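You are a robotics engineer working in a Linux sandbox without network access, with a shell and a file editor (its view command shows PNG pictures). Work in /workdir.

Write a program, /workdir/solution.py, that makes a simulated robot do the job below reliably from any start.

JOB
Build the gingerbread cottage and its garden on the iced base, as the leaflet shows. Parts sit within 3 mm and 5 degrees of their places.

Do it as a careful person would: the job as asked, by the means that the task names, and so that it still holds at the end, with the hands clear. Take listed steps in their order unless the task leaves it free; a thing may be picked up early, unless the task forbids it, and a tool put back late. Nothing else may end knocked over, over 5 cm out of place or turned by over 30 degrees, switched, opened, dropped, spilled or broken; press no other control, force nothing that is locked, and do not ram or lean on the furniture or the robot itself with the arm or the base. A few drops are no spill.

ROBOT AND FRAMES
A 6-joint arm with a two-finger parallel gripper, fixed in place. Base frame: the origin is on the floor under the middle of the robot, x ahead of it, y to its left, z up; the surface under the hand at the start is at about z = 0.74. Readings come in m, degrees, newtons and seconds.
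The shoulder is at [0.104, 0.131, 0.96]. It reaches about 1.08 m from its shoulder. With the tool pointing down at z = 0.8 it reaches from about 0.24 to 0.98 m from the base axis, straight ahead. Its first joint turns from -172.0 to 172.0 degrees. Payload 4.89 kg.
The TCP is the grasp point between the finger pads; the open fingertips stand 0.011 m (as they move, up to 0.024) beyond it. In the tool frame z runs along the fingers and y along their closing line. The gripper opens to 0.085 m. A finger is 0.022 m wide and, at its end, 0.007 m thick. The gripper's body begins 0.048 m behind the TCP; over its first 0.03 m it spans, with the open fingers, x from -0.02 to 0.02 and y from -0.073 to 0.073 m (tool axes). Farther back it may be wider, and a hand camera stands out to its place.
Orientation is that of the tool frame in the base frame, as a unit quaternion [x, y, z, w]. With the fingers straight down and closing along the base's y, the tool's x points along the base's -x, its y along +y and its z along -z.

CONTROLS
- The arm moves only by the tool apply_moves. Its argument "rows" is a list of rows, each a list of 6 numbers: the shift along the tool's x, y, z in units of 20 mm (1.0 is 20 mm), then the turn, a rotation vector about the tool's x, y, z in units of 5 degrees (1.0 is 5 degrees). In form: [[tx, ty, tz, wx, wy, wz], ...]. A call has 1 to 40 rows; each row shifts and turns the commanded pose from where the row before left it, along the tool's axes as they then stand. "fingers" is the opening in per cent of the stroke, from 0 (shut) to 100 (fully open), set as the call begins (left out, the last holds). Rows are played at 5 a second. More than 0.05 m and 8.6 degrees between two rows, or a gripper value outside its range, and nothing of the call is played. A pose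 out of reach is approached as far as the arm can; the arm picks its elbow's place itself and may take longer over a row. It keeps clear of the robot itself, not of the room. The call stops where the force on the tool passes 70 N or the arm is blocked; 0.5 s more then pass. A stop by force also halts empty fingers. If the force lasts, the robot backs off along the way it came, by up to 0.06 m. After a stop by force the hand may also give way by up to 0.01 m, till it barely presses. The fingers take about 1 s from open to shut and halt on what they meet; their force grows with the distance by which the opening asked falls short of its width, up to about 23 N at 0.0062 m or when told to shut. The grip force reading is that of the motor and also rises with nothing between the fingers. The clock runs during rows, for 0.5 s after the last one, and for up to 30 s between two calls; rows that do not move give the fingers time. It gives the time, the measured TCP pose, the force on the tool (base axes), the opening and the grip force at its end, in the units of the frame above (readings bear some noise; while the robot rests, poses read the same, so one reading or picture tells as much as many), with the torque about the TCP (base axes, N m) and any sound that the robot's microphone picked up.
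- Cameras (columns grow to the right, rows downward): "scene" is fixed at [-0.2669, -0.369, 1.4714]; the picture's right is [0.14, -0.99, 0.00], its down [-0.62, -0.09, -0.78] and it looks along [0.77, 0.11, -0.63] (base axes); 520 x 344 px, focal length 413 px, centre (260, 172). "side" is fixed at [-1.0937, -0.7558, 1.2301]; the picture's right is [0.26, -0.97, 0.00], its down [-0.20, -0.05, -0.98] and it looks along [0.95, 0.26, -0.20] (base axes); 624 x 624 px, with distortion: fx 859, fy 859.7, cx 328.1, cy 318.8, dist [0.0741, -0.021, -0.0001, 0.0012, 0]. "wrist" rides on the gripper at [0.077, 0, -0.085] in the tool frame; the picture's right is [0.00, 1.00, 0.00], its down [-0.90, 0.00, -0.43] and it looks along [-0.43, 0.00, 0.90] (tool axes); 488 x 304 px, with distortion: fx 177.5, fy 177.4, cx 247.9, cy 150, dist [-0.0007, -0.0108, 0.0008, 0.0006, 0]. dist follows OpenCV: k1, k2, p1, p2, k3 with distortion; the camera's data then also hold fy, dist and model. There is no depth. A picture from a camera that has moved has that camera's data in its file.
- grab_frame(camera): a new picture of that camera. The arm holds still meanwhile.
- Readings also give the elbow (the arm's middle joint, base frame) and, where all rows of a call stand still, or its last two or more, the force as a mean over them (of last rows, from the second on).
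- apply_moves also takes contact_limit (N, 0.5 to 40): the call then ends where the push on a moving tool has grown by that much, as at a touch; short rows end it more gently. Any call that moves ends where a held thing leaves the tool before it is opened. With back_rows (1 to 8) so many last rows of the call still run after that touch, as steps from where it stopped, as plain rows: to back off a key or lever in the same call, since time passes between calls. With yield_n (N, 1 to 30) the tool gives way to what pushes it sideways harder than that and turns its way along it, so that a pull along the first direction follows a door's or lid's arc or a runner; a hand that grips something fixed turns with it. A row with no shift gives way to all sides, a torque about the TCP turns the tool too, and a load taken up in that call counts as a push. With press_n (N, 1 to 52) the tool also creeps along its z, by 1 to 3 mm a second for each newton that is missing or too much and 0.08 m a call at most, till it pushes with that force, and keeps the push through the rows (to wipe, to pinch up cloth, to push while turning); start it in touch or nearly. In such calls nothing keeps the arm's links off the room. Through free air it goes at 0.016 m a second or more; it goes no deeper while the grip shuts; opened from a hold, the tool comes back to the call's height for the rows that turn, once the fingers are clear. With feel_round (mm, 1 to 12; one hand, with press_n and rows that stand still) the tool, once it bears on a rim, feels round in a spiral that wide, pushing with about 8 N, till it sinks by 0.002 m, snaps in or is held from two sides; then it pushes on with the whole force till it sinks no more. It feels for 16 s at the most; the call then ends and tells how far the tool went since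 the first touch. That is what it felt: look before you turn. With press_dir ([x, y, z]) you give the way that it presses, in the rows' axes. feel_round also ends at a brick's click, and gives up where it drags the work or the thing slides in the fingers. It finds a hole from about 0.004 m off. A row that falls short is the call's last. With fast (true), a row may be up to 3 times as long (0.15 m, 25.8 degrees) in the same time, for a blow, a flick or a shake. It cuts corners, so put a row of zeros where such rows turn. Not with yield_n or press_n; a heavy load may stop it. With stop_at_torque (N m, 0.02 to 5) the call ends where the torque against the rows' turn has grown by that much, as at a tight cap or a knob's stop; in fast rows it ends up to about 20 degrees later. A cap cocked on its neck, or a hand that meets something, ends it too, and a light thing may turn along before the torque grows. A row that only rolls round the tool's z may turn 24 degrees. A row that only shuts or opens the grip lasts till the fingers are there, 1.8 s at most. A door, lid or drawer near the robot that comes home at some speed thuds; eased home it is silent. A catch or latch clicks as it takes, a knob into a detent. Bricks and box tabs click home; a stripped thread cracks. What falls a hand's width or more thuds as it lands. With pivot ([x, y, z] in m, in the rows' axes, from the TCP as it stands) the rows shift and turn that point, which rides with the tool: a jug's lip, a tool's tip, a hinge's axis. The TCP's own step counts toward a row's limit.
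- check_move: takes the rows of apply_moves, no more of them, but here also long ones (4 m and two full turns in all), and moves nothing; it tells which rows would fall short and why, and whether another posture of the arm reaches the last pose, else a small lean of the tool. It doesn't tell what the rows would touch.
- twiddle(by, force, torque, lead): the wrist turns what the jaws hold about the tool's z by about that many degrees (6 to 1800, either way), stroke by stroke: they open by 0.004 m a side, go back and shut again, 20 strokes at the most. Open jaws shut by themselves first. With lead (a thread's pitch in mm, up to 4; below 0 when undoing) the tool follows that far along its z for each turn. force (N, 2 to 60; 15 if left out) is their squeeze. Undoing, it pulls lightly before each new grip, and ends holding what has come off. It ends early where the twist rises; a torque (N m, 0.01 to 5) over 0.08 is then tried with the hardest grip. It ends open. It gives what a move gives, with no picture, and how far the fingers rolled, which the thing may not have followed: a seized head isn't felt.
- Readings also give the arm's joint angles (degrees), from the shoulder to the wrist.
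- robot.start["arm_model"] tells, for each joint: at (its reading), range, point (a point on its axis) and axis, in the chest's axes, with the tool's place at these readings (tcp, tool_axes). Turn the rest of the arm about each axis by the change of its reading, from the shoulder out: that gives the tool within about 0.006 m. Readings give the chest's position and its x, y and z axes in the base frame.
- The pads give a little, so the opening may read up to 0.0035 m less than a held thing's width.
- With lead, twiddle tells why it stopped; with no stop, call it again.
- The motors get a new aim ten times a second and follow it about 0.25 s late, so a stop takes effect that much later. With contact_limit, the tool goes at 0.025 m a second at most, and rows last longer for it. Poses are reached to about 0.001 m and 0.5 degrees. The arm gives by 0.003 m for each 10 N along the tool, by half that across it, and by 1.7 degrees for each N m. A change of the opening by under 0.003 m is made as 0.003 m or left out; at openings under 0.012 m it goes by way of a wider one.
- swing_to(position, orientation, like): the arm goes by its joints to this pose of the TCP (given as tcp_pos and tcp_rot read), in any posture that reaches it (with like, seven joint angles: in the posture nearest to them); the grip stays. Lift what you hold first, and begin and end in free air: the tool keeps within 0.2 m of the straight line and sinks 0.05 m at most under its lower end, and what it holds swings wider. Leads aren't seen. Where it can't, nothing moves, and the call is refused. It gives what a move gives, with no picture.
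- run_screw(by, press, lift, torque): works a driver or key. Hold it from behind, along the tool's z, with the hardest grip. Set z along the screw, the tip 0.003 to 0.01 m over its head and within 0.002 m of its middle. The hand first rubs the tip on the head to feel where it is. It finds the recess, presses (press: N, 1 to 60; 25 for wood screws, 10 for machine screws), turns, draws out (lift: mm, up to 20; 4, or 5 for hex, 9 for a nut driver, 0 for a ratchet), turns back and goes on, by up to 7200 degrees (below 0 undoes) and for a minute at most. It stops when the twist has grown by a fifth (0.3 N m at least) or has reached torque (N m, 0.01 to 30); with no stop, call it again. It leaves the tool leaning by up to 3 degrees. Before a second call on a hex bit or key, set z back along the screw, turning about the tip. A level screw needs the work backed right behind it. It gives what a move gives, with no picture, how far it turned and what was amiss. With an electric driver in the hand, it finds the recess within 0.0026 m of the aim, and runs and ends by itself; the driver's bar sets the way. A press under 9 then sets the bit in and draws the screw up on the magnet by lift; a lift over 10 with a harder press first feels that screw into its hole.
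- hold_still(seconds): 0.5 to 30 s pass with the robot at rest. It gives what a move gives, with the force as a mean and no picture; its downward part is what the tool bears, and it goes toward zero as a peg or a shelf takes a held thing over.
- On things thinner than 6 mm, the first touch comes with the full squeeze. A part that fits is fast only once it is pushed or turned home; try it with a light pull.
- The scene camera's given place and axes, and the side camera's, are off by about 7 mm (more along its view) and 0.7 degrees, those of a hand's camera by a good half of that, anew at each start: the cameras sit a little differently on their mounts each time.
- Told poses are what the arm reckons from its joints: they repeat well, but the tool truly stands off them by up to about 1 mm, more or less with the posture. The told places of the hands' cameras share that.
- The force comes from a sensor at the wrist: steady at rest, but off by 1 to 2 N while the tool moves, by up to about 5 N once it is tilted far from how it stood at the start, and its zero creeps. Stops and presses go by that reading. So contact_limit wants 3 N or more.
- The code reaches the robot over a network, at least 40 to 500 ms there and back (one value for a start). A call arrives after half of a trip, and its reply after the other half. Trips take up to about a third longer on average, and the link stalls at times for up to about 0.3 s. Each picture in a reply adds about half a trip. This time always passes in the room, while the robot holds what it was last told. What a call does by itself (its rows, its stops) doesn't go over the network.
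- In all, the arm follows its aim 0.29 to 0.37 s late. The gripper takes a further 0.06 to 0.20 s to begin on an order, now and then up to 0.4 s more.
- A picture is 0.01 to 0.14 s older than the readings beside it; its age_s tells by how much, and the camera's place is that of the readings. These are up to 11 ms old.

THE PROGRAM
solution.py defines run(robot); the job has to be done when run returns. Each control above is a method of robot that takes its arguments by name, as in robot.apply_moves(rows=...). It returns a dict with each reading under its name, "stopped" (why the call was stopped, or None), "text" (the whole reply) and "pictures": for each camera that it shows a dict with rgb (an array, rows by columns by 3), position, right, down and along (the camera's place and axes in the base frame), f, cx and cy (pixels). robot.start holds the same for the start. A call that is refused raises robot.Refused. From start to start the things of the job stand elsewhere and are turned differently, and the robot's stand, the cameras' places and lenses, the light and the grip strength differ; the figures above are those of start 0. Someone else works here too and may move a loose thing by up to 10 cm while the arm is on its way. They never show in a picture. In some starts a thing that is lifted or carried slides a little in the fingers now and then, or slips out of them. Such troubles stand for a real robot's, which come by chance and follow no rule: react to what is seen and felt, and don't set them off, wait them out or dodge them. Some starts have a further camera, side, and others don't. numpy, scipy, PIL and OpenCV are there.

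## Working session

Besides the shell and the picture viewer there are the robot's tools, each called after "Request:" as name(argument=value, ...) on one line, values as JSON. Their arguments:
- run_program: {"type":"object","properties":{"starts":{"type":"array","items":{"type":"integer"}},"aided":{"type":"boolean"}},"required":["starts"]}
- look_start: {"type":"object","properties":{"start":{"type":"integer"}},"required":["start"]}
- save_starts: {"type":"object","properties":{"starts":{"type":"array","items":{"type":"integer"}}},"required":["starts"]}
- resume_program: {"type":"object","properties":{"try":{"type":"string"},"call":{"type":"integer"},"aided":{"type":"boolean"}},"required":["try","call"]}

Start 0 reads:
clock: 0.0
tcp_pos: [0.5601, -0.0278, 1.0878]
tcp_rot: [0.001, 1.0, -0.001, 0.001]
wrist_force: [0.0, 0.0, 0.0]
torque: [0.0, 0.0, 0.0]
gripper_width: 0.0851
gripper_force: 0.0
joint angles: [-18.7, -0.8, 0.0, 98.9, 98.2, 90.1, -18.6]
elbow: [0.057, 0.0078, 1.3851]
chest position: [0.0, 0.0001, 0.9601]
chest axes: [[1.0, 0.0, 0.0], [0.0, 1.0, 0.0], [0.0, 0.0, 1.0]]
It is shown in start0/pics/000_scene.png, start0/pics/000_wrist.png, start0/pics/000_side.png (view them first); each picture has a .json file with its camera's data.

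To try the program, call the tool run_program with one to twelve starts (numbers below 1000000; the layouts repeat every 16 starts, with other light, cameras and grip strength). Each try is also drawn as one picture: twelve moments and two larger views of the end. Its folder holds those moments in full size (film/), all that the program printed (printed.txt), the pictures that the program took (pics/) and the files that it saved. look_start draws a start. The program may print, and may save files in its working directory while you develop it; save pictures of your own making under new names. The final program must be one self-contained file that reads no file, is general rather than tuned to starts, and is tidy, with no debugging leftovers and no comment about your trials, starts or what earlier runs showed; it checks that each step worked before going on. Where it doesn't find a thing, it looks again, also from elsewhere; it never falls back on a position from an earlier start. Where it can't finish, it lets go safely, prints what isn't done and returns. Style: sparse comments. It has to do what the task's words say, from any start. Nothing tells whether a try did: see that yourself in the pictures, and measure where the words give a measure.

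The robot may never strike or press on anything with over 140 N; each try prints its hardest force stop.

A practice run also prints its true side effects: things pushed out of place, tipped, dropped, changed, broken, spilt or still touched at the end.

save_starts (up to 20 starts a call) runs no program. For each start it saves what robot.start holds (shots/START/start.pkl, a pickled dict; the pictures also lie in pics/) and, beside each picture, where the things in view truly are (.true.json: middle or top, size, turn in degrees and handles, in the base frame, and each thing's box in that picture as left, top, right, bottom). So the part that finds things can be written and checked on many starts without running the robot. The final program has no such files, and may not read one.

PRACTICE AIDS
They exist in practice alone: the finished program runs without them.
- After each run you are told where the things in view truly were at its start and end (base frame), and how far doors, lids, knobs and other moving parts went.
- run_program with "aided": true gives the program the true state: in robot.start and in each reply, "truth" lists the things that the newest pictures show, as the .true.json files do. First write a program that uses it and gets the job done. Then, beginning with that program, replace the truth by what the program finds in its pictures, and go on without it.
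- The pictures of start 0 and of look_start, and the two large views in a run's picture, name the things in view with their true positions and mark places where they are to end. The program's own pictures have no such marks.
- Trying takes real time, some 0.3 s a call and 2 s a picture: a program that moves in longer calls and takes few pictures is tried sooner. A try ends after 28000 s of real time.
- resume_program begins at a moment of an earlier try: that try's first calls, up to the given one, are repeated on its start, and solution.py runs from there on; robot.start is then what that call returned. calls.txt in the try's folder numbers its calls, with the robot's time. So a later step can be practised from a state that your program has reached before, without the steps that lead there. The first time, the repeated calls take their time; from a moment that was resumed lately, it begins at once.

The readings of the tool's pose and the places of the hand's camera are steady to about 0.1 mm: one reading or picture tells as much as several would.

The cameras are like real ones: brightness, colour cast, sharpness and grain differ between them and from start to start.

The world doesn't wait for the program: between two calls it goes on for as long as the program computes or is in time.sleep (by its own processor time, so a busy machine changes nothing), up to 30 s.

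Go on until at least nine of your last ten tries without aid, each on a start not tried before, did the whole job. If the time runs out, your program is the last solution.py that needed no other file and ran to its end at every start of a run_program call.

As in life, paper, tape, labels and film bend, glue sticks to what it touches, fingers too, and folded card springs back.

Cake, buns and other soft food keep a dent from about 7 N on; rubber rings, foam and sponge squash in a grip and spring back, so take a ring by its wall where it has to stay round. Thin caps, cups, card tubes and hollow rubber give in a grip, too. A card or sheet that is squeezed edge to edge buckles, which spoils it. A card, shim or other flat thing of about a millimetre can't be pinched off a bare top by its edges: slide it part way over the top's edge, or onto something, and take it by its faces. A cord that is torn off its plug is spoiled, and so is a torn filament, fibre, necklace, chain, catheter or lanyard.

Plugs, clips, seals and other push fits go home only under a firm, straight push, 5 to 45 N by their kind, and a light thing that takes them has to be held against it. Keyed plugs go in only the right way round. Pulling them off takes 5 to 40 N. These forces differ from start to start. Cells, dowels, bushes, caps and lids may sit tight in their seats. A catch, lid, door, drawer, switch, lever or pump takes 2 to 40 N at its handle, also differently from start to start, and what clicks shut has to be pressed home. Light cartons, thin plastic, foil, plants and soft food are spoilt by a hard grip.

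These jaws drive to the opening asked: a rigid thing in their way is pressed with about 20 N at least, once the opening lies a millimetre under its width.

```bash
cd /workdir; ls -laR . | head -50; for f in start0/pics/*.json; do echo $f; cat $f; echo; done; nproc; free -g; python3 -c "import cv2, scipy, numpy, sys; print(cv2.__version__, scipy.__version__, numpy.__version__, sys.version)"
```

```text
.:
total 16
drwxr-xr-x  4 agent agent 4096 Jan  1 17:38 .
drwxr-xr-x 22 root  root  4096 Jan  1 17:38 ..
drwxr-xr-x  2 agent agent 4096 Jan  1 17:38 pics
drwxr-xr-x  3 agent agent 4096 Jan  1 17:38 start0

./pics:
total 8
drwxr-xr-x 2 agent agent 4096 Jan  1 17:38 .
drwxr-xr-x 4 agent agent 4096 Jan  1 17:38 ..

./start0:
total 12
drwxr-xr-x 3 agent agent 4096 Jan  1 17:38 .
drwxr-xr-x 4 agent agent 4096 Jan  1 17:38 ..
drwxr-xr-x 2 agent agent 4096 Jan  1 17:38 pics

./start0/pics:
total 1036
drwxr-xr-x 2 agent agent   4096 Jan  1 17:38 .
drwxr-xr-x 3 agent agent   4096 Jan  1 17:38 ..
-rw-r--r-- 1 agent agent    198 Jan  1  1970 000_scene.json
-rw-r--r-- 1 agent agent 292331 Jan  1  1970 000_scene.png
-rw-r--r-- 1 agent agent    275 Jan  1  1970 000_side.json
-rw-r--r-- 1 agent agent 527759 Jan  1  1970 000_side.png
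-rw-r--r-- 1 agent agent    276 Jan  1  1970 000_wrist.json
-rw-r--r-- 1 agent agent 216787 Jan  1  1970 000_wrist.png
start0/pics/000_scene.json
{"position": [-0.2669, -0.369, 1.4714], "right": [0.1416, -0.9899, 0.0], "down": [-0.6223, -0.089, -0.7777], "along": [0.7699, 0.1101, -0.6286], "f": 412.8, "cx": 260.0, "cy": 172.0, "age_s": 0.102}
start0/pics/000_side.json
{"position": [-1.0937, -0.7558, 1.2301], "right": [0.2604, -0.9655, 0.0], "down": [-0.195, -0.0526, -0.9794], "along": [0.9456, 0.255, -0.202], "f": 859.0, "cx": 328.1, "cy": 318.8, "fy": 859.7, "dist": [0.0741, -0.021, -0.0001, 0.0012, 0], "model": "radial", "age_s": 0.089}
start0/pics/000_wrist.json
{"position": [0.4846, -0.0278, 1.1718], "right": [-0.0011, 1.0, -0.0017], "down": [0.9023, 0.0017, 0.4311], "along": [0.4311, -0.001, -0.9023], "f": 177.5, "cx": 247.9, "cy": 150.0, "fy": 177.4, "dist": [-0.0007, -0.0108, 0.0008, 0.0006, 0], "model": "radial", "age_s": 0.049}
2
               total        used        free      shared  buff/cache   available
Mem:               3           0           3           0           0           3
Swap:              0           0           0
4.12.0 1.16.1 2.3.5 3.13.15 (main, Aug  5 2026, 12:25:43) [GCC 15.3.0]
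```

View /workdir/start0/pics/000_scene.png

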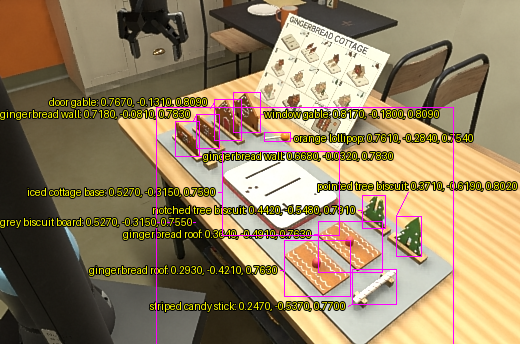

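View /workdir/start0/pics/000_wrist.png

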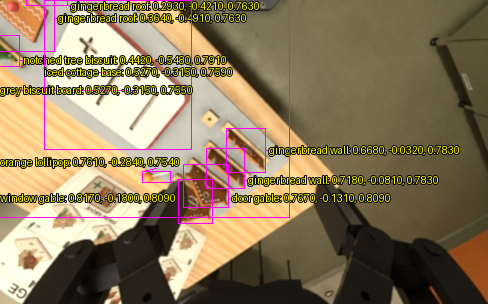

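View /workdir/start0/pics/000_side.png

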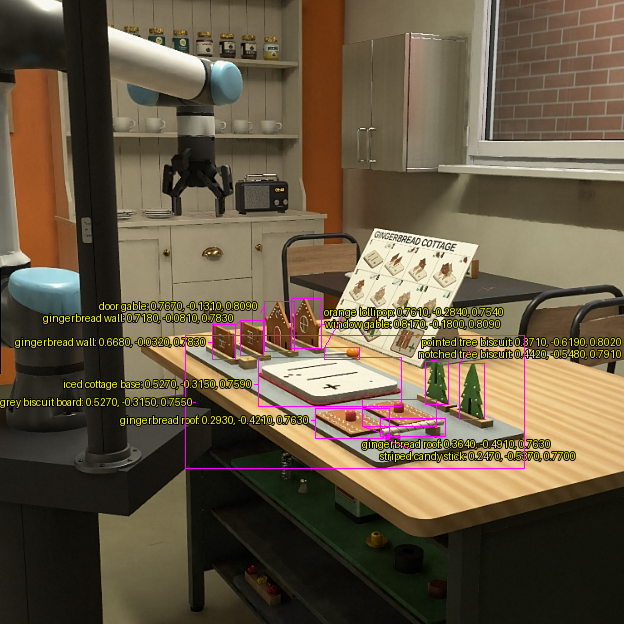

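Request:
save_starts(starts=[0,1,2,3,4,5,6,7,8,9,10,11,12,13,14,15])

```text
shots/0: start.pkl, pics/000_scene.true.json, pics/000_wrist.true.json, pics/000_side.true.json
shots/1: start.pkl, pics/000_scene.true.json, pics/000_wrist.true.json, pics/000_side.true.json
shots/2: start.pkl, pics/000_scene.true.json, pics/000_wrist.true.json, pics/000_side.true.json
shots/3: start.pkl, pics/000_scene.true.json, pics/000_wrist.true.json, pics/000_side.true.json
shots/4: start.pkl, pics/000_scene.true.json, pics/000_wrist.true.json, pics/000_side.true.json
shots/5: start.pkl, pics/000_scene.true.json, pics/000_wrist.true.json, pics/000_side.true.json
shots/6: start.pkl, pics/000_scene.true.json, pics/000_wrist.true.json, pics/000_side.true.json
shots/7: start.pkl, pics/000_scene.true.json, pics/000_wrist.true.json, pics/000_side.true.json
shots/8: start.pkl, pics/000_scene.true.json, pics/000_wrist.true.json, pics/000_side.true.json
shots/9: start.pkl, pics/000_scene.true.json, pics/000_wrist.true.json, pics/000_side.true.json
shots/10: start.pkl, pics/000_scene.true.json, pics/000_wrist.true.json, pics/000_side.true.json
shots/11: start.pkl, pics/000_scene.true.json, pics/000_wrist.true.json, pics/000_side.true.json
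shots/12: start.pkl, pics/000_scene.true.json, pics/000_wrist.true.json, pics/000_side.true.json
shots/13: start.pkl, pics/000_scene.true.json, pics/000_wrist.true.json, pics/000_side.true.json
shots/14: start.pkl, pics/000_scene.true.json, pics/000_wrist.true.json, pics/000_side.true.json
shots/15: start.pkl, pics/000_scene.true.json, pics/000_wrist.true.json, pics/000_side.true.json
```

```bash
cd /workdir; ls -R shots/0; cat shots/0/pics/000_scene.true.json; echo; python3 -c "
import pickle
d=pickle.load(open('shots/0/start.pkl','rb'))
for k,v in d.items():
    if k=='pictures':
        for c,p in v.items(): print(c,{a:(b if a!='rgb' else b.shape) for a,b in p.items()})
    else: print(k,':',v)
"
```

```text
shots/0:
pics
start.pkl

shots/0/pics:
000_scene.json
000_scene.png
000_scene.true.json
000_side.json
000_side.png
000_side.true.json
000_wrist.json
000_wrist.png
000_wrist.true.json
{"time_s": 0.0, "things": [{"name": "gingerbread wall", "centre": [0.668, -0.032, 0.783], "size": [0.116, 0.007, 0.066], "yaw": -135.0, "tilt": 0, "foot_top_z": [0.75, 0.816], "box": [175, 121, 199, 156]}, {"name": "gingerbread wall", "centre": [0.718, -0.081, 0.783], "size": [0.116, 0.007, 0.066], "yaw": -135.0, "tilt": 0, "foot_top_z": [0.75, 0.816], "box": [196, 114, 219, 148]}, {"name": "door gable", "centre": [0.767, -0.131, 0.809], "size": [0.141, 0.007, 0.118], "yaw": -135.0, "tilt": 0, "foot_top_z": [0.75, 0.868], "box": [214, 99, 241, 140]}, {"name": "window gable", "centre": [0.817, -0.18, 0.809], "size": [0.141, 0.007, 0.118], "yaw": -135.0, "tilt": 0, "foot_top_z": [0.75, 0.868], "box": [233, 92, 260, 132]}, {"name": "gingerbread roof", "centre": [0.293, -0.421, 0.763], "size": [0.076, 0.124, 0.026], "yaw": -45.0, "tilt": 0, "foot_top_z": [0.75, 0.776], "box": [284, 240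, 350, 296]}, {"name": "gingerbread roof", "centre": [0.364, -0.491, 0.763], "size": [0.076, 0.124, 0.026], "yaw": -45.0, "tilt": 0, "foot_top_z": [0.75, 0.776], "box": [318, 221, 382, 272]}, {"name": "striped candy stick", "centre": [0.247, -0.537, 0.77], "size": [0.012, 0.12, 0.012], "yaw": -135.0, "tilt": 0, "foot_top_z": [0.764, 0.776], "box": [352, 269, 396, 304]}, {"name": "notched tree biscuit", "centre": [0.442, -0.548, 0.791], "size": [0.064, 0.007, 0.082], "yaw": -135.0, "tilt": 0, "foot_top_z": [0.75, 0.832], "box": [362, 195, 385, 228]}, {"name": "pointed tree biscuit", "centre": [0.371, -0.619, 0.802], "size": [0.064, 0.007, 0.104], "yaw": -135.0, "tilt": 0, "foot_top_z": [0.75, 0.854], "box": [396, 216, 421, 256]}, {"name": "orange lollipop", "centre": [0.761, -0.284, 0.754], "size": [0.03, 0.03, 0.081], "yaw": 11.0, "tilt": 89, "foot_top_z": [0.734, 0.773], "box": [264, 132, 290, 141]}, {"name": "iced cottage base", "centre": [0.527, -0.315, 0.759], "size": [0.256, 0.196, 0.018], "yaw": -135.0, "tilt": 0, "foot_top_z": [0.75, 0.768], "box": [222, 151, 339, 235]}, {"name": "grey biscuit board", "centre": [0.527, -0.315, 0.755], "size": [0.84, 0.3, 0.03], "yaw": -135.0, "tilt": 0, "foot_top_z": [0.74, 0.77], "box": [156, 107, 453, 344]}]}
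stopped : None
text : clock: 0.0
tcp_pos: [0.5601, -0.0278, 1.0878]
tcp_rot: [0.001, 1.0, -0.001, 0.001]
wrist_force: [0.0, 0.0, 0.0]
torque: [0.0, 0.0, 0.0]
gripper_width: 0.0851
gripper_force: 0.0
joint angles: [-18.7, -0.8, 0.0, 98.9, 98.2, 90.1, -18.6]
elbow: [0.057, 0.0078, 1.3851]
chest position: [0.0, 0.0001, 0.9601]
chest axes: [[1.0, 0.0, 0.0], [0.0, 1.0, 0.0], [0.0, 0.0, 1.0]]
clock : 0.0
tcp_pos : [0.5601, -0.0278, 1.0878]
tcp_rot : [0.001, 1.0, -0.001, 0.001]
wrist_force : [0.0, 0.0, 0.0]
torque : [0.0, 0.0, 0.0]
gripper_width : 0.0851
gripper_force : 0.0
joint angles : [-18.7, -0.8, 0.0, 98.9, 98.2, 90.1, -18.6]
elbow : [0.057, 0.0078, 1.3851]
chest position : [0.0, 0.0001, 0.9601]
chest axes : [[1.0, 0.0, 0.0], [0.0, 1.0, 0.0], [0.0, 0.0, 1.0]]
scene {'position': array([-0.2669, -0.369 ,  1.4714]), 'right': array([ 0.1416, -0.9899,  0.    ]), 'down': array([-0.6223, -0.089 , -0.7777]), 'along': array([ 0.7699,  0.1101, -0.6286]), 'f': 412.8, 'cx': 260.0, 'cy': 172.0, 'age_s': 0.102, 'rgb': (344, 520, 3)}
wrist {'position': array([ 0.4846, -0.0278,  1.1718]), 'right': array([-0.0011,  1.    , -0.0017]), 'down': array([0.9023, 0.0017, 0.4311]), 'along': array([ 0.4311, -0.001 , -0.9023]), 'f': 177.5, 'cx': 247.9, 'cy': 150.0, 'fy': 177.4, 'dist': array([-0.0007, -0.0108,  0.0008,  0.0006,  0.    ]), 'model': 'radial', 'age_s': 0.049, 'rgb': (304, 488, 3)}
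side {'position': array([-1.0937, -0.7558,  1.2301]), 'right': array([ 0.2604, -0.9655,  0.    ]), 'down': array([-0.195 , -0.0526, -0.9794]), 'along': array([ 0.9456,  0.255 , -0.202 ]), 'f': 859.0, 'cx': 328.1, 'cy': 318.8, 'fy': 859.7, 'dist': array([ 0.0741, -0.021 , -0.0001,  0.0012,  0.    ]), 'model': 'radial', 'age_s': 0.089, 'rgb': (624, 624, 3)}
arm_model : {'at': [-18.67, -0.78, 0.0, 98.9, 98.24, 90.05, -18.61], 'range': [[-170.0, 170.0], [-95.0, 112.0], [0.0, 0.0], [2.0, 164.0], [-66.0, 273.0], [-170.0, 170.0], [-175.0, 175.0]], 'point': [[0.06, 0.0, 0.0], [0.1042, 0.1307, 0.0], [0.1042, 0.1307, 0.0], [0.0568, 0.0085, 0.425], [0.4244, -0.1157, 0.3696], [0.4651, 0.0046, 0.3696], [0.56, -0.0276, 0.2698]], 'axis': [[0.0, 0.0, 1.0], [0.3201, 0.9474, 0.0], [0.0, 0.0, 0.0], [0.3201, 0.9474, 0.0], [-0.3201, -0.9474, 0.0], [-0.9474, 0.3201, -0.002], [0.0016, -0.0015, -1.0]], 'slides': [False, False, False, False, False, False, False], 'tcp': [0.5602, -0.0278, 0.1277], 'tool_axes': [[-1.0, 0.0011, -0.0016], [0.0011, 1.0, -0.0015], [0.0016, -0.0015, -1.0]]}
```

```bash
cd /workdir; mkdir -p tmp; python3 -c "
import pickle, numpy as np, cv2
for cam,sc in (('scene',1),('wrist',1)):
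    ims=[]
    for s in range(16):
        d=pickle.load(open(f'shots/{s}/start.pkl','rb'))
        im=d['pictures'][cam]['rgb'][:,:,::-1].copy()
        print(s,cam,im.shape, d['tcp_pos'], d['pictures'][cam]['position'], d['pictures'][cam]['f'], list(d['pictures']))
        im=cv2.resize(im,(520,344))
        cv2.putText(im,str(s),(5,20),0,0.7,(0,255,255),2)
        ims.append(im)
    cv2.imwrite(f'tmp/all_{cam}.png',np.vstack([np.hstack(ims[i*4:i*4+4]) for i in range(4)]))
"
```

```text
0 scene (344, 520, 3) [0.5601, -0.0278, 1.0878] [-0.2669 -0.369   1.4714] 412.8 ['scene', 'wrist', 'side']
1 scene (344, 520, 3) [0.5836, -0.227, 1.0907] [-0.374  -0.6004  1.425 ] 425.9 ['scene', 'wrist', 'side']
2 scene (344, 520, 3) [0.5118, -0.0702, 1.0307] [-0.2187 -0.2666  1.5353] 441.7 ['scene', 'wrist', 'side']
3 scene (344, 520, 3) [0.4462, -0.412, 1.0046] [0.9485 0.7144 1.6806] 472.6 ['scene', 'wrist', 'side']
4 scene (344, 520, 3) [0.6051, -0.1141, 1.0848] [ 0.0385 -0.9475  1.3693] 420.3 ['scene', 'wrist', 'side']
5 scene (344, 520, 3) [0.5289, -0.2644, 1.0659] [-0.1925 -0.5145  1.5174] 391.8 ['scene', 'wrist', 'side']
6 scene (344, 520, 3) [0.1571, -0.4808, 0.9957] [0.7443 0.1565 1.6971] 377.4 ['scene', 'wrist', 'side']
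7 scene (344, 520, 3) [0.5411, -0.1772, 1.0326] [0.8535 0.4706 1.3731] 444.7 ['scene', 'wrist', 'side']
8 scene (344, 520, 3) [0.5351, -0.2662, 1.0963] [-0.1894 -0.57    1.589 ] 368.5 ['scene', 'wrist', 'side']
9 scene (344, 520, 3) [0.2429, -0.3676, 1.0351] [0.6024 0.4129 1.9448] 472.6 ['scene', 'wrist', 'side']
10 scene (344, 520, 3) [0.4454, -0.4115, 1.052] [-0.2541 -0.3956  1.3901] 444.5 ['scene', 'wrist', 'side']
11 scene (344, 520, 3) [0.2943, -0.4505, 1.0028] [0.7803 0.4435 1.4718] 415.1 ['scene', 'wrist', 'side']
12 scene (344, 520, 3) [0.4958, -0.2653, 1.0962] [0.5598 0.4149 1.5425] 428.2 ['scene', 'wrist', 'side']
13 scene (344, 520, 3) [0.4524, -0.3092, 1.0575] [0.9902 0.3202 1.5083] 417.2 ['scene', 'wrist', 'side']
14 scene (344, 520, 3) [0.2684, -0.4542, 1.0452] [0.9075 0.1943 1.6644] 406.1 ['scene', 'wrist', 'side']
15 scene (344, 520, 3) [0.5068, -0.3441, 1.0034] [-0.0159 -0.9583  1.437 ] 385.2 ['scene', 'wrist', 'side']
0 wrist (304, 488, 3) [0.5601, -0.0278, 1.0878] [ 0.4846 -0.0278  1.1718] 177.5 ['scene', 'wrist', 'side']
1 wrist (304, 488, 3) [0.5836, -0.227, 1.0907] [ 0.5056 -0.2265  1.1753] 177.5 ['scene', 'wrist', 'side']
2 wrist (304, 488, 3) [0.5118, -0.0702, 1.0307] [ 0.436  -0.07    1.1151] 177.5 ['scene', 'wrist', 'side']
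3 wrist (304, 488, 3) [0.4462, -0.412, 1.0046] [ 0.3709 -0.4114  1.0888] 177.5 ['scene', 'wrist', 'side']
4 wrist (304, 488, 3) [0.6051, -0.1141, 1.0848] [ 0.5293 -0.1147  1.169 ] 177.5 ['scene', 'wrist', 'side']
5 wrist (304, 488, 3) [0.5289, -0.2644, 1.0659] [ 0.4518 -0.2657  1.1499] 177.5 ['scene', 'wrist', 'side']
6 wrist (304, 488, 3) [0.1571, -0.4808, 0.9957] [ 0.0814 -0.4807  1.0802] 177.5 ['scene', 'wrist', 'side']
7 wrist (304, 488, 3) [0.5411, -0.1772, 1.0326] [ 0.4652 -0.1768  1.1171] 177.5 ['scene', 'wrist', 'side']
8 wrist (304, 488, 3) [0.5351, -0.2662, 1.0963] [ 0.4577 -0.2653  1.1803] 177.5 ['scene', 'wrist', 'side']
9 wrist (304, 488, 3) [0.2429, -0.3676, 1.0351] [ 0.167  -0.3667  1.1194] 177.5 ['scene', 'wrist', 'side']
10 wrist (304, 488, 3) [0.4454, -0.4115, 1.052] [ 0.3671 -0.4114  1.1361] 177.5 ['scene', 'wrist', 'side']
11 wrist (304, 488, 3) [0.2943, -0.4505, 1.0028] [ 0.2186 -0.4495  1.0847] 177.5 ['scene', 'wrist', 'side']
12 wrist (304, 488, 3) [0.4958, -0.2653, 1.0962] [ 0.4176 -0.2644  1.1801] 177.5 ['scene', 'wrist', 'side']
13 wrist (304, 488, 3) [0.4524, -0.3092, 1.0575] [ 0.3744 -0.3082  1.1418] 177.5 ['scene', 'wrist', 'side']
14 wrist (304, 488, 3) [0.2684, -0.4542, 1.0452] [ 0.1902 -0.4545  1.1292] 177.5 ['scene', 'wrist', 'side']
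15 wrist (304, 488, 3) [0.5068, -0.3441, 1.0034] [ 0.4294 -0.3431  1.0877] 177.5 ['scene', 'wrist', 'side']
```

View /workdir/tmp/all_scene.png

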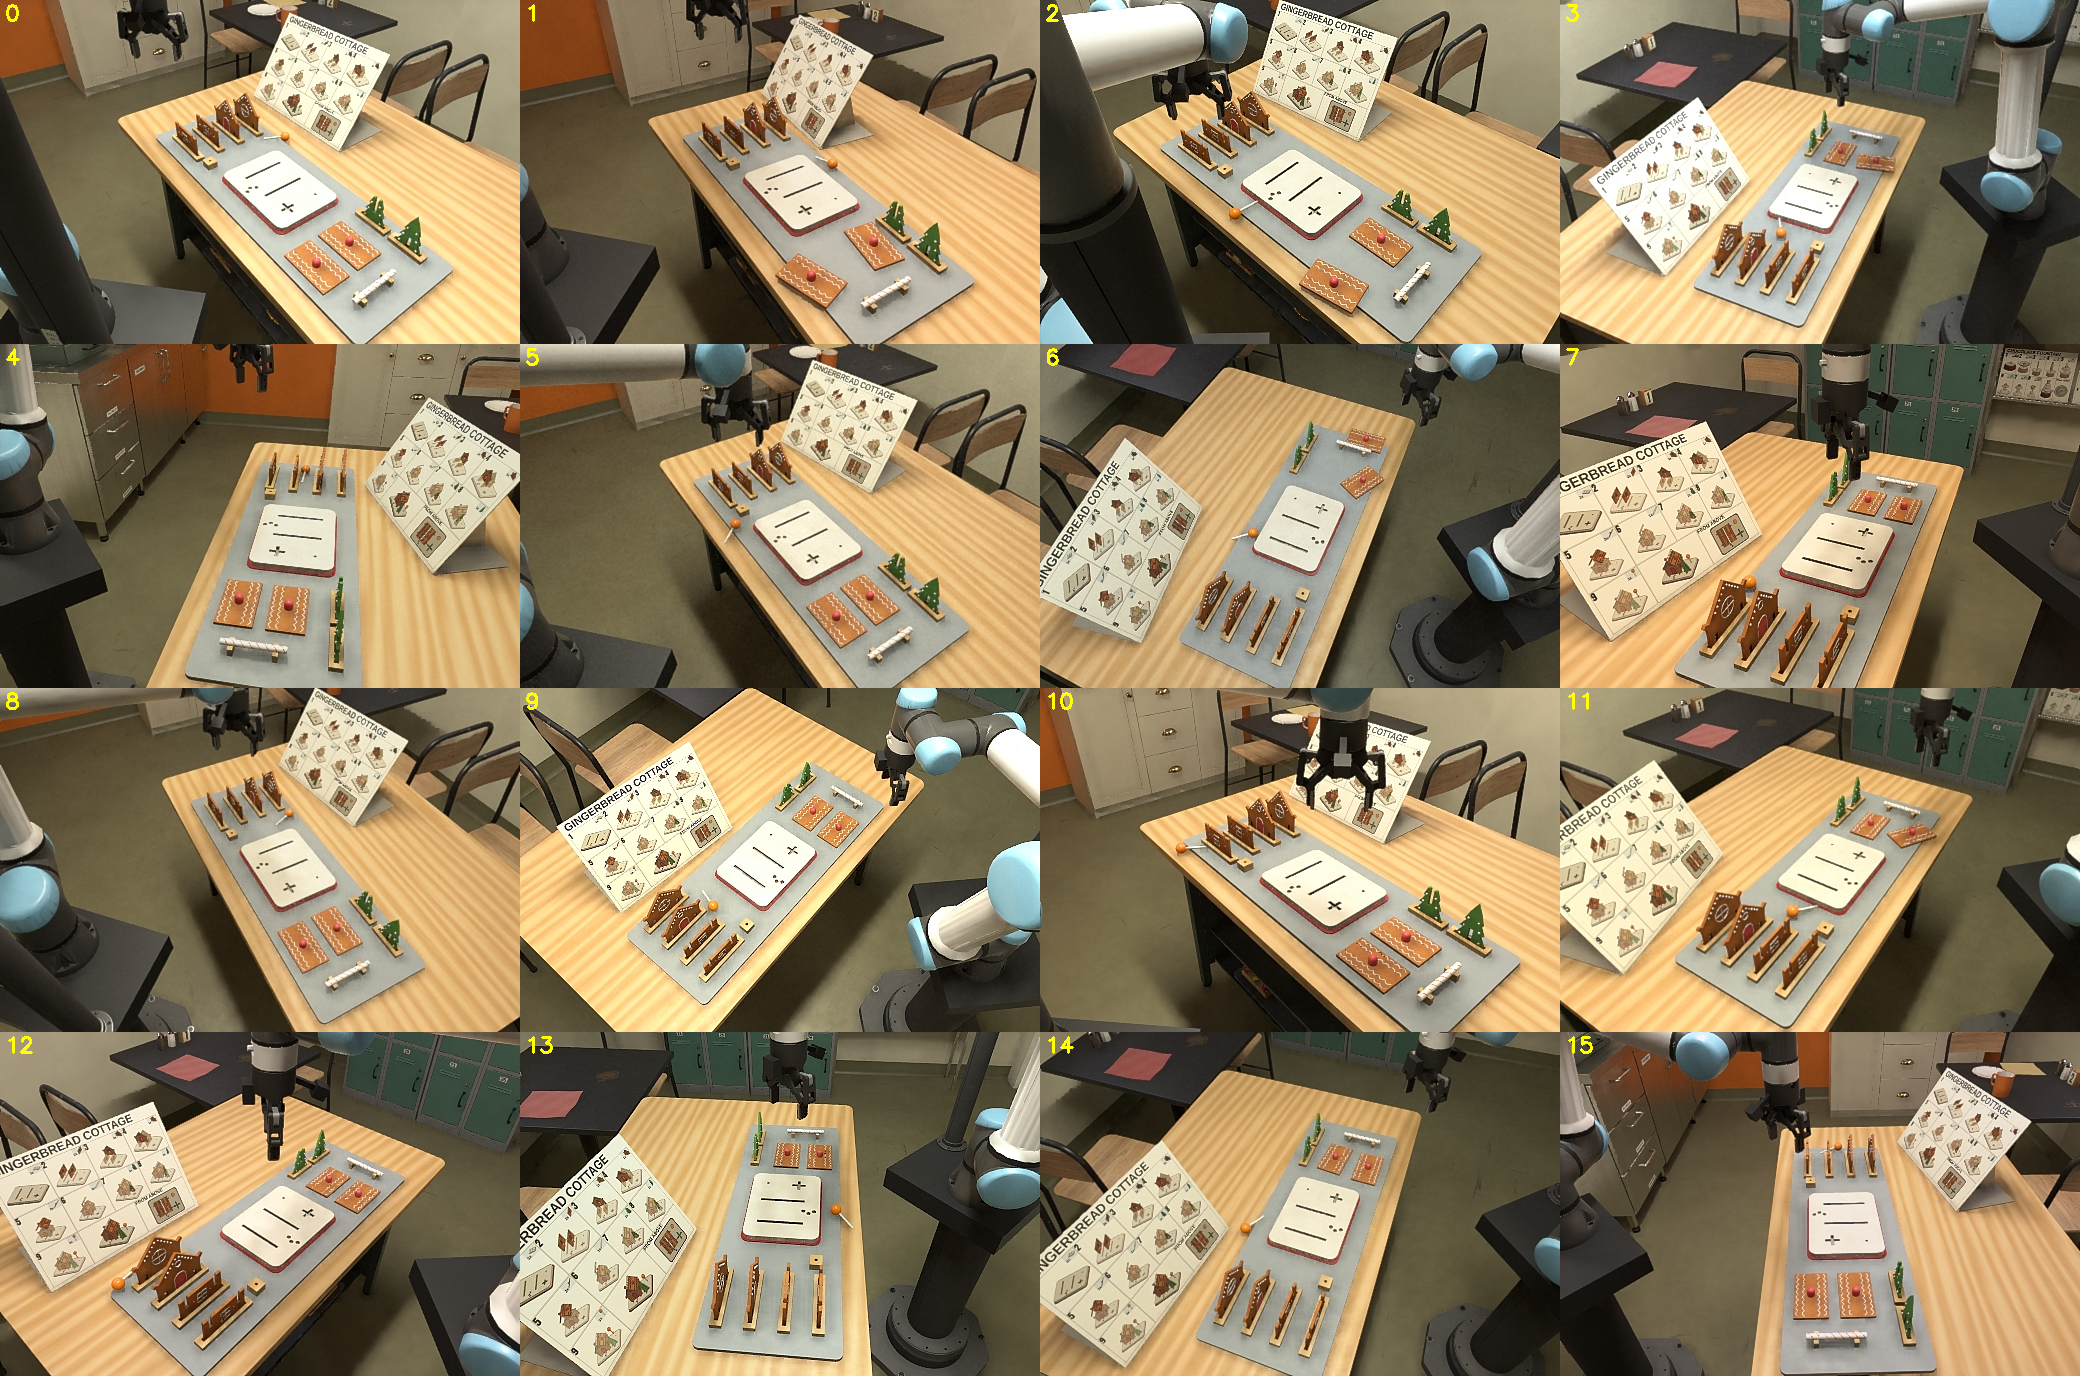

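View /workdir/tmp/all_wrist.png

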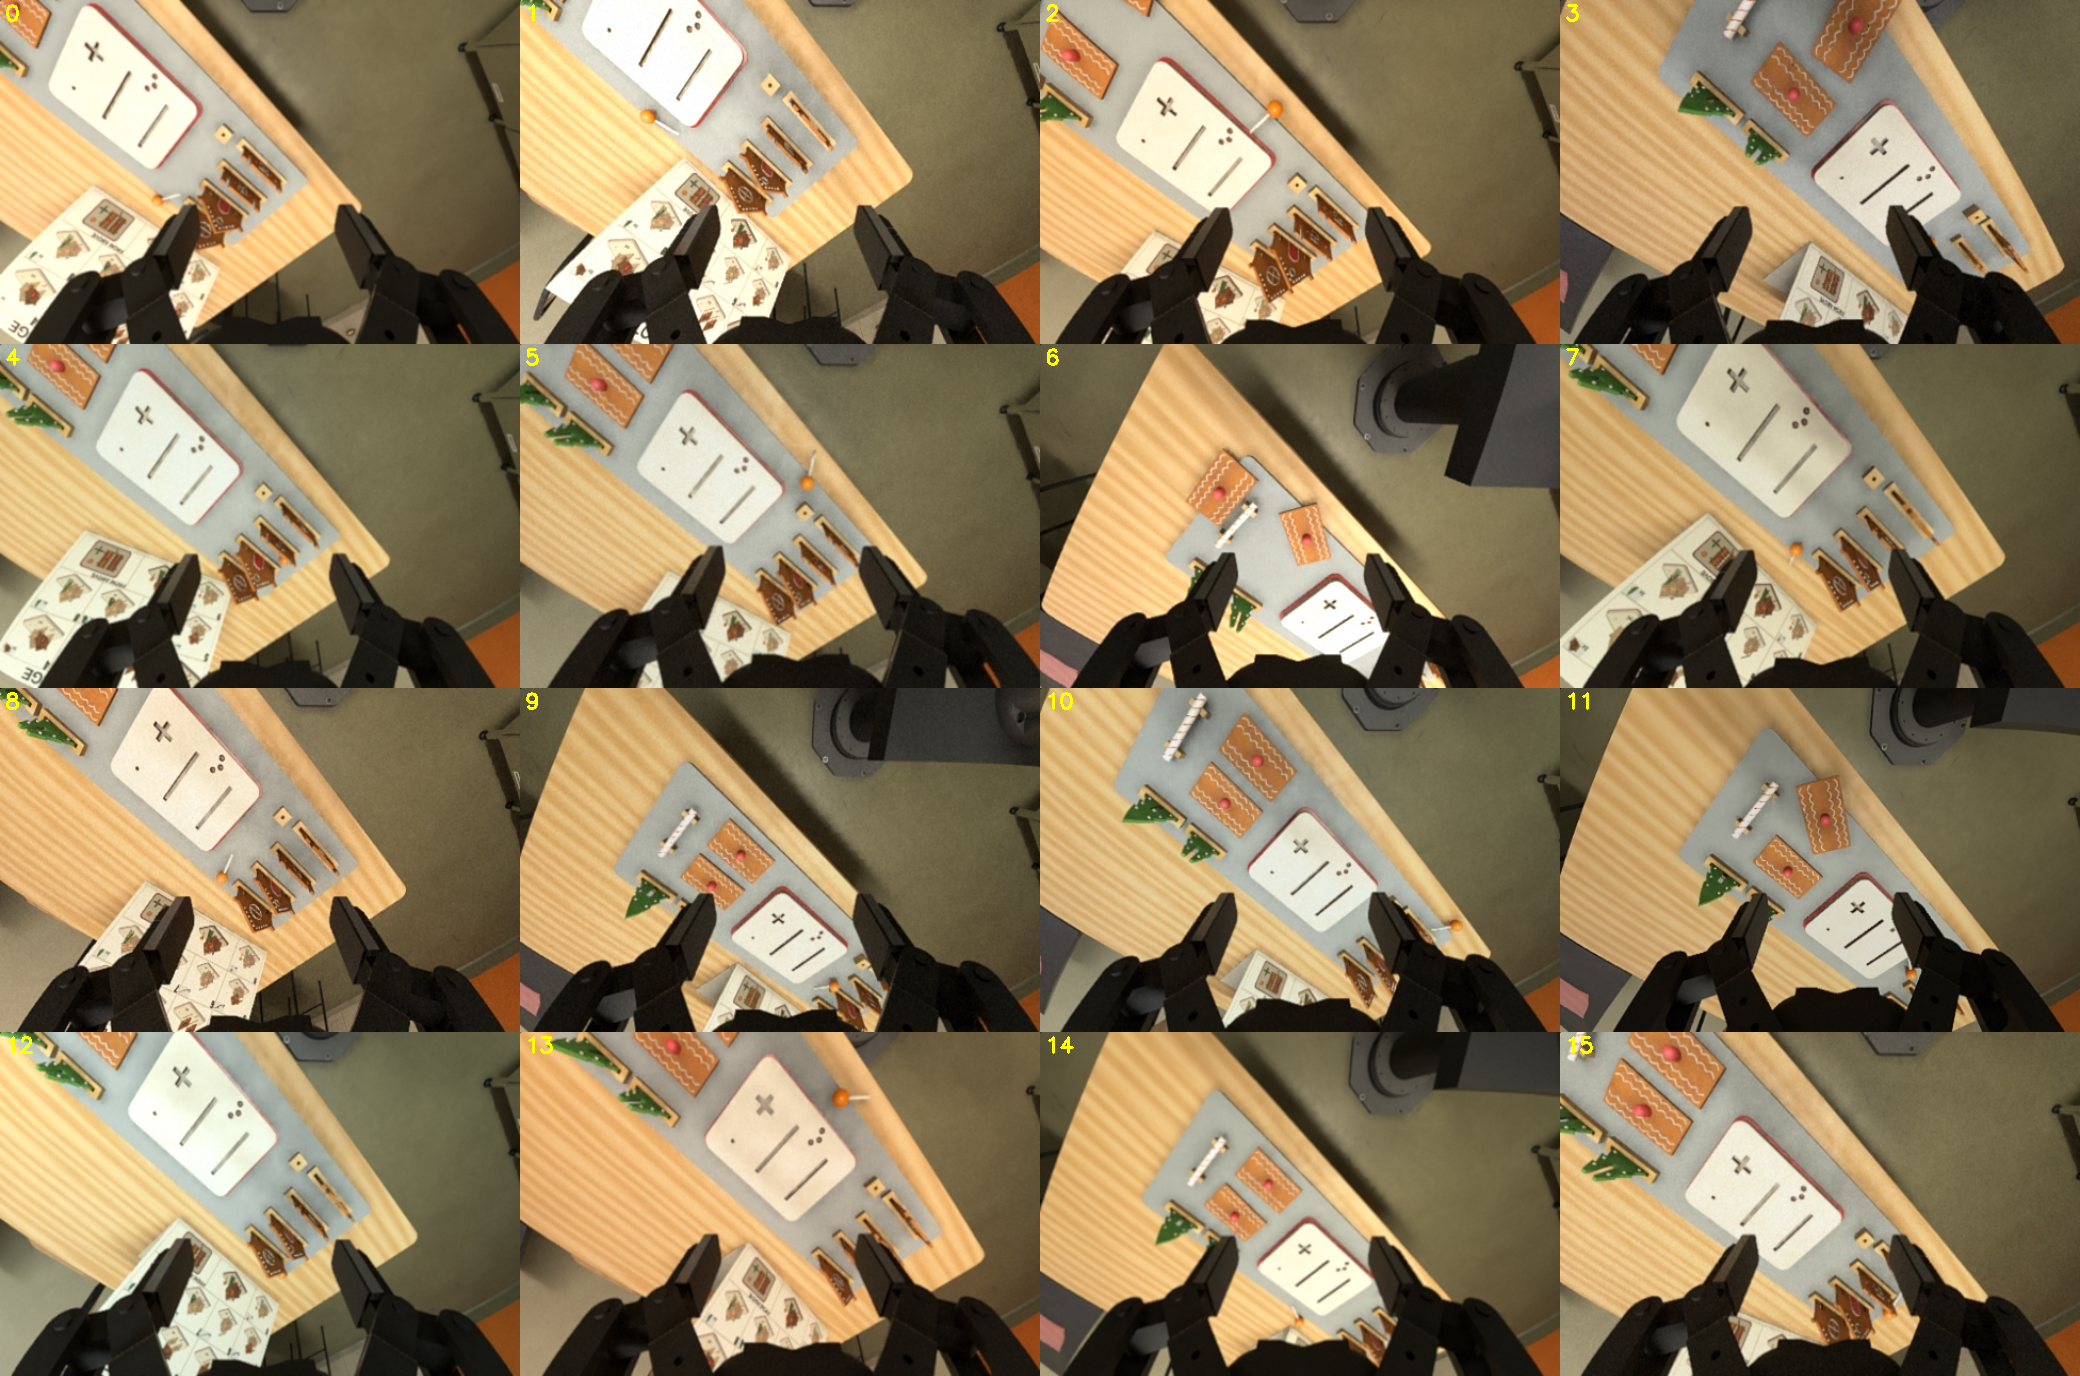

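```bash
cd /workdir; cat > tmp/lay.py <<'E'
import json, numpy as np, glob
for s in range(16):
    T={}
    for cam in ('scene','side','wrist'):
        th=json.load(open(f'shots/{s}/pics/000_{cam}.true.json'))['things']
        for t in th: T[(t['name'],tuple(t['centre']))]=t
    b=[t for t in T.values() if 'board' in t['name']][0]
    a=np.radians(b['yaw']); R=np.array([[np.cos(a),np.sin(a)],[-np.sin(a),np.cos(a)]])
    print('start',s,'board',b['centre'],b['yaw'],b['size'])
    for t in T.values():
        if t is b: continue
        p=R@(np.array(t['centre'][:2])-b['centre'][:2])
        print('   %-22s %6.3f %6.3f z %.3f yaw %6.1f tilt %3d'%(t['name'],p[0],p[1],t['centre'][2]-b['foot_top_z'][0],(t['yaw']-b['yaw']+180)%360-180,t['tilt']),t['size'], {k:v for k,v in t.items() if k not in ('name','centre','size','yaw','tilt','foot_top_z','box')} or '')
E
python3 tmp/lay.py
```

```text
start 0 board [0.527, -0.315, 0.755] -135.0 [0.84, 0.3, 0.03]
   gingerbread wall       -0.300 -0.100 z 0.043 yaw    0.0 tilt   0 [0.116, 0.007, 0.066] 
   gingerbread wall       -0.301 -0.030 z 0.043 yaw    0.0 tilt   0 [0.116, 0.007, 0.066] 
   door gable             -0.300  0.040 z 0.069 yaw    0.0 tilt   0 [0.141, 0.007, 0.118] 
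   window gable           -0.301  0.110 z 0.069 yaw    0.0 tilt   0 [0.141, 0.007, 0.118] 
   gingerbread roof        0.240 -0.091 z 0.023 yaw   90.0 tilt   0 [0.076, 0.124, 0.026] 
   gingerbread roof        0.240  0.009 z 0.023 yaw   90.0 tilt   0 [0.076, 0.124, 0.026] 
   striped candy stick     0.355 -0.041 z 0.030 yaw    0.0 tilt   0 [0.012, 0.12, 0.012] 
   notched tree biscuit    0.225  0.105 z 0.051 yaw    0.0 tilt   0 [0.064, 0.007, 0.082] 
   pointed tree biscuit    0.325  0.105 z 0.062 yaw    0.0 tilt   0 [0.064, 0.007, 0.104] 
   orange lollipop        -0.187  0.144 z 0.014 yaw  146.0 tilt  89 [0.03, 0.03, 0.081] 
   iced cottage base       0.000  0.000 z 0.019 yaw    0.0 tilt   0 [0.256, 0.196, 0.018] 
start 1 board [0.456, -0.456, 0.755] -135.0 [0.84, 0.3, 0.03]
   gingerbread wall       -0.300 -0.100 z 0.043 yaw    0.0 tilt   0 [0.116, 0.007, 0.066] 
   gingerbread wall       -0.300 -0.030 z 0.043 yaw    0.0 tilt   0 [0.116, 0.007, 0.066] 
   door gable             -0.300  0.040 z 0.069 yaw    0.0 tilt   0 [0.141, 0.007, 0.118] 
   window gable           -0.300  0.110 z 0.069 yaw    0.0 tilt   0 [0.141, 0.007, 0.118] 
   gingerbread roof        0.244 -0.135 z 0.023 yaw  109.0 tilt   0 [0.076, 0.124, 0.026] 
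   gingerbread roof        0.238  0.035 z 0.023 yaw  -98.0 tilt   0 [0.076, 0.124, 0.026] 
   striped candy stick     0.355 -0.040 z 0.030 yaw    0.0 tilt   0 [0.012, 0.12, 0.012] 
   notched tree biscuit    0.226  0.105 z 0.051 yaw    0.0 tilt   0 [0.064, 0.007, 0.082] 
   pointed tree biscuit    0.325  0.105 z 0.062 yaw    0.0 tilt   0 [0.064, 0.007, 0.104] 
   orange lollipop        -0.068  0.136 z 0.020 yaw   95.0 tilt  80 [0.03, 0.03, 0.081] 
   iced cottage base       0.000  0.000 z 0.019 yaw    0.0 tilt   0 [0.256, 0.196, 0.018] 
start 2 board [0.562, -0.279, 0.755] -135.0 [0.84, 0.3, 0.03]
   gingerbread wall       -0.301 -0.100 z 0.043 yaw    0.0 tilt   0 [0.116, 0.007, 0.066] 
   gingerbread wall       -0.300 -0.030 z 0.043 yaw    0.0 tilt   0 [0.116, 0.007, 0.066] 
   door gable             -0.301  0.040 z 0.069 yaw    0.0 tilt   0 [0.141, 0.007, 0.118] 
   window gable           -0.300  0.110 z 0.069 yaw    0.0 tilt   0 [0.141, 0.007, 0.118] 
   gingerbread roof        0.238 -0.149 z 0.023 yaw  101.0 tilt   0 [0.076, 0.124, 0.026] 
   gingerbread roof        0.240  0.011 z 0.023 yaw   90.0 tilt   0 [0.076, 0.124, 0.026] 
   striped candy stick     0.355 -0.040 z 0.030 yaw    0.0 tilt   0 [0.012, 0.12, 0.012] 
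   notched tree biscuit    0.226  0.105 z 0.051 yaw    0.0 tilt   0 [0.064, 0.007, 0.082] 
   pointed tree biscuit    0.325  0.105 z 0.062 yaw    0.0 tilt   0 [0.064, 0.007, 0.104] 
   orange lollipop        -0.058 -0.139 z 0.014 yaw   -7.0 tilt  89 [0.03, 0.03, 0.081] 
   iced cottage base       0.000  0.000 z 0.019 yaw    0.0 tilt   0 [0.256, 0.196, 0.018] 
start 3 board [0.562, -0.279, 0.755] -135.0 [0.84, 0.3, 0.03]
   gingerbread wall       -0.301 -0.100 z 0.043 yaw    0.0 tilt   0 [0.116, 0.007, 0.066] 
   gingerbread wall       -0.300 -0.030 z 0.043 yaw    0.0 tilt   0 [0.116, 0.007, 0.066] 
   door gable             -0.301  0.040 z 0.069 yaw    0.0 tilt   0 [0.141, 0.007, 0.118] 
   window gable           -0.300  0.110 z 0.069 yaw    0.0 tilt   0 [0.141, 0.007, 0.118] 
   gingerbread roof        0.235 -0.117 z 0.023 yaw -168.0 tilt   0 [0.076, 0.124, 0.026] 
   gingerbread roof        0.240  0.011 z 0.023 yaw   90.0 tilt   0 [0.076, 0.124, 0.026] 
   striped candy stick     0.355 -0.040 z 0.030 yaw    0.0 tilt   0 [0.012, 0.12, 0.012] 
   notched tree biscuit    0.226  0.105 z 0.051 yaw    0.0 tilt   0 [0.064, 0.007, 0.082] 
   pointed tree biscuit    0.325  0.105 z 0.062 yaw    0.0 tilt   0 [0.064, 0.007, 0.104] 
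   orange lollipop        -0.161  0.034 z 0.021 yaw  -57.0 tilt  83 [0.03, 0.03, 0.081] 
   iced cottage base       0.000  0.000 z 0.019 yaw    0.0 tilt   0 [0.256, 0.196, 0.018] 
start 4 board [0.597, -0.315, 0.755] -135.0 [0.84, 0.3, 0.03]
   gingerbread wall       -0.301 -0.100 z 0.043 yaw    0.0 tilt   0 [0.116, 0.007, 0.066] 
   gingerbread wall       -0.301 -0.030 z 0.043 yaw    0.0 tilt   0 [0.116, 0.007, 0.066] 
   door gable             -0.301  0.045 z 0.069 yaw    0.0 tilt   5 [0.141, 0.007, 0.118] 
   window gable           -0.300  0.110 z 0.069 yaw    0.0 tilt   0 [0.141, 0.007, 0.118] 
   gingerbread roof        0.240 -0.090 z 0.023 yaw   90.0 tilt   0 [0.076, 0.124, 0.026] 
   gingerbread roof        0.240  0.011 z 0.023 yaw   90.0 tilt   0 [0.076, 0.124, 0.026] 
   striped candy stick     0.354 -0.040 z 0.030 yaw    0.0 tilt   0 [0.012, 0.12, 0.012] 
   notched tree biscuit    0.224  0.105 z 0.051 yaw    0.0 tilt   0 [0.064, 0.007, 0.082] 
   pointed tree biscuit    0.325  0.105 z 0.062 yaw    0.0 tilt   0 [0.064, 0.007, 0.104] 
   orange lollipop        -0.330 -0.005 z 0.020 yaw   89.0 tilt  79 [0.03, 0.03, 0.081] 
   iced cottage base       0.000  0.000 z 0.019 yaw    0.0 tilt   0 [0.256, 0.196, 0.018] 
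start 5 board [0.562, -0.421, 0.755] -135.0 [0.84, 0.3, 0.03]
   gingerbread wall       -0.301 -0.100 z 0.043 yaw    0.0 tilt   0 [0.116, 0.007, 0.066] 
   gingerbread wall       -0.301 -0.030 z 0.043 yaw    0.0 tilt   0 [0.116, 0.007, 0.066] 
   door gable             -0.301  0.040 z 0.069 yaw    0.0 tilt   0 [0.141, 0.007, 0.118] 
   window gable           -0.301  0.110 z 0.069 yaw    0.0 tilt   0 [0.141, 0.007, 0.118] 
   gingerbread roof        0.240 -0.090 z 0.023 yaw   90.0 tilt   0 [0.076, 0.124, 0.026] 
   gingerbread roof        0.240  0.011 z 0.023 yaw   90.0 tilt   0 [0.076, 0.124, 0.026] 
   striped candy stick     0.354 -0.040 z 0.030 yaw    0.0 tilt   0 [0.012, 0.12, 0.012] 
   notched tree biscuit    0.225  0.105 z 0.051 yaw    0.0 tilt   0 [0.064, 0.007, 0.082] 
   pointed tree biscuit    0.325  0.105 z 0.062 yaw    0.0 tilt   0 [0.064, 0.007, 0.104] 
   orange lollipop        -0.134 -0.157 z 0.016 yaw -150.0 tilt  70 [0.03, 0.03, 0.081] 
   iced cottage base       0.000  0.000 z 0.019 yaw    0.0 tilt   0 [0.256, 0.196, 0.018] Traceback (most recent call last):
  File "/workdir/tmp/lay.py", line 7, in <module>
    b=[t for t in T.values() if 'board' in t['name']][0]
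      ~~~~~~~~~~~~~~~~~~~~~~~~~~~~~~~~~~~~~~~~~~~~~~~^^^
IndexError: list index out of range
```

```bash
cd /workdir; cat > tmp/lay.py <<'E'
import json, numpy as np, glob, sys
for s in map(int,sys.argv[1:]):
    T={}
    for cam in ('scene','side','wrist'):
        try: th=json.load(open(f'shots/{s}/pics/000_{cam}.true.json'))['things']
        except: continue
        for t in th: T[(t['name'],tuple(t['centre']))]=t
    b=[t for t in T.values() if 'iced' in t['name']][0]
    a=np.radians(b['yaw']); R=np.array([[np.cos(a),np.sin(a)],[-np.sin(a),np.cos(a)]])
    print('start',s,'base',b['centre'],b['yaw'],b['size'], len(T))
    for t in T.values():
        if t is b: continue
        p=R@(np.array(t['centre'][:2])-b['centre'][:2])
        if 'roof' in t['name'] or 'lolli' in t['name'] or t['tilt']:
          print('   %-22s %6.3f %6.3f z %.3f yaw %6.1f tilt %3d'%(t['name'],p[0],p[1],t['centre'][2]-0.74,(t['yaw']-b['yaw']+180)%360-180,t['tilt']), {k:v for k,v in t.items() if k not in ('name','centre','size','yaw','tilt','foot_top_z','box')} or '')
E
python3 tmp/lay.py 6 7 8 9 10 11 12 13 14 15
python3 -c "
import pickle, numpy as np, cv2
d=pickle.load(open('shots/7/start.pkl','rb'))
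im=d['pictures']['scene']['rgb'][:,:,::-1]
a=cv2.resize(im[70:300,0:230],None,fx=4,fy=4,interpolation=cv2.INTER_CUBIC)
d=pickle.load(open('shots/12/start.pkl','rb'))
im=d['pictures']['scene']['rgb'][:,:,::-1]
b=cv2.resize(im[60:290,0:230],None,fx=4,fy=4,interpolation=cv2.INTER_CUBIC)
cv2.imwrite('tmp/a.png',np.hstack([a,b]))
"
```

```text
start 6 base [0.527, -0.385, 0.759] -135.0 [0.256, 0.196, 0.018] 11
   gingerbread roof        0.238 -0.113 z 0.023 yaw -118.0 tilt   0 
   gingerbread roof        0.414 -0.066 z 0.023 yaw    1.0 tilt   0 
   orange lollipop        -0.090  0.136 z 0.018 yaw   33.0 tilt  74 
start 7 base [0.491, -0.279, 0.759] -135.0 [0.256, 0.196, 0.018] 13
   gingerbread roof        0.240 -0.090 z 0.023 yaw   90.0 tilt   0 
   gingerbread roof        0.240  0.011 z 0.023 yaw   90.0 tilt   0 
   orange lollipop        -0.197  0.154 z 0.016 yaw   23.0 tilt  70 
start 8 base [0.491, -0.421, 0.759] -135.0 [0.256, 0.196, 0.018] 12
   gingerbread roof        0.240 -0.090 z 0.023 yaw   90.0 tilt   0 
   gingerbread roof        0.240  0.011 z 0.023 yaw   90.0 tilt   0 
   orange lollipop        -0.183  0.095 z 0.020 yaw -163.0 tilt  79 
start 9 base [0.562, -0.35, 0.759] -135.0 [0.256, 0.196, 0.018] 12
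   gingerbread roof        0.240 -0.090 z 0.023 yaw   90.0 tilt   0 
   gingerbread roof        0.240  0.011 z 0.023 yaw   90.0 tilt   0 
   orange lollipop        -0.199  0.046 z 0.020 yaw  -15.0 tilt  80 
start 10 base [0.598, -0.385, 0.759] -135.0 [0.256, 0.196, 0.018] 12
   gingerbread roof        0.240 -0.091 z 0.023 yaw   90.0 tilt   0 
   gingerbread roof        0.240  0.010 z 0.023 yaw   90.0 tilt   0 
   orange lollipop        -0.361 -0.151 z 0.014 yaw  -37.0 tilt  89 
start 11 base [0.562, -0.35, 0.759] -135.0 [0.256, 0.196, 0.018] 12
   gingerbread roof        0.258 -0.114 z 0.023 yaw -122.0 tilt   0 
   gingerbread roof        0.240  0.011 z 0.023 yaw   90.0 tilt   0 
   orange lollipop        -0.163 -0.011 z 0.020 yaw -121.0 tilt  79 
start 12 base [0.456, -0.385, 0.759] -135.0 [0.256, 0.196, 0.018] 12
   gingerbread roof        0.240 -0.090 z 0.023 yaw   90.0 tilt   0 
   gingerbread roof        0.240  0.010 z 0.023 yaw   90.0 tilt   0 
   orange lollipop        -0.371  0.153 z 0.016 yaw  -66.0 tilt  70 
start 13 base [0.456, -0.315, 0.759] -135.0 [0.256, 0.196, 0.018] 12
   gingerbread roof        0.240 -0.090 z 0.023 yaw   90.0 tilt   0 
   gingerbread roof        0.240  0.009 z 0.023 yaw   90.0 tilt   0 
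   orange lollipop        -0.026 -0.155 z 0.016 yaw  137.0 tilt  70 
start 14 base [0.562, -0.421, 0.759] -135.0 [0.256, 0.196, 0.018] 12
   gingerbread roof        0.240 -0.090 z 0.023 yaw   90.0 tilt   0 
   gingerbread roof        0.247  0.018 z 0.023 yaw   85.0 tilt   0 
   orange lollipop        -0.081  0.156 z 0.014 yaw -113.0 tilt  89 
start 15 base [0.598, -0.456, 0.759] -135.0 [0.256, 0.196, 0.018] 12
   gingerbread roof        0.240 -0.091 z 0.023 yaw   90.0 tilt   0 
   gingerbread roof        0.240  0.010 z 0.023 yaw   90.0 tilt   0 
   orange lollipop        -0.395 -0.016 z 0.020 yaw -163.0 tilt  80 
```

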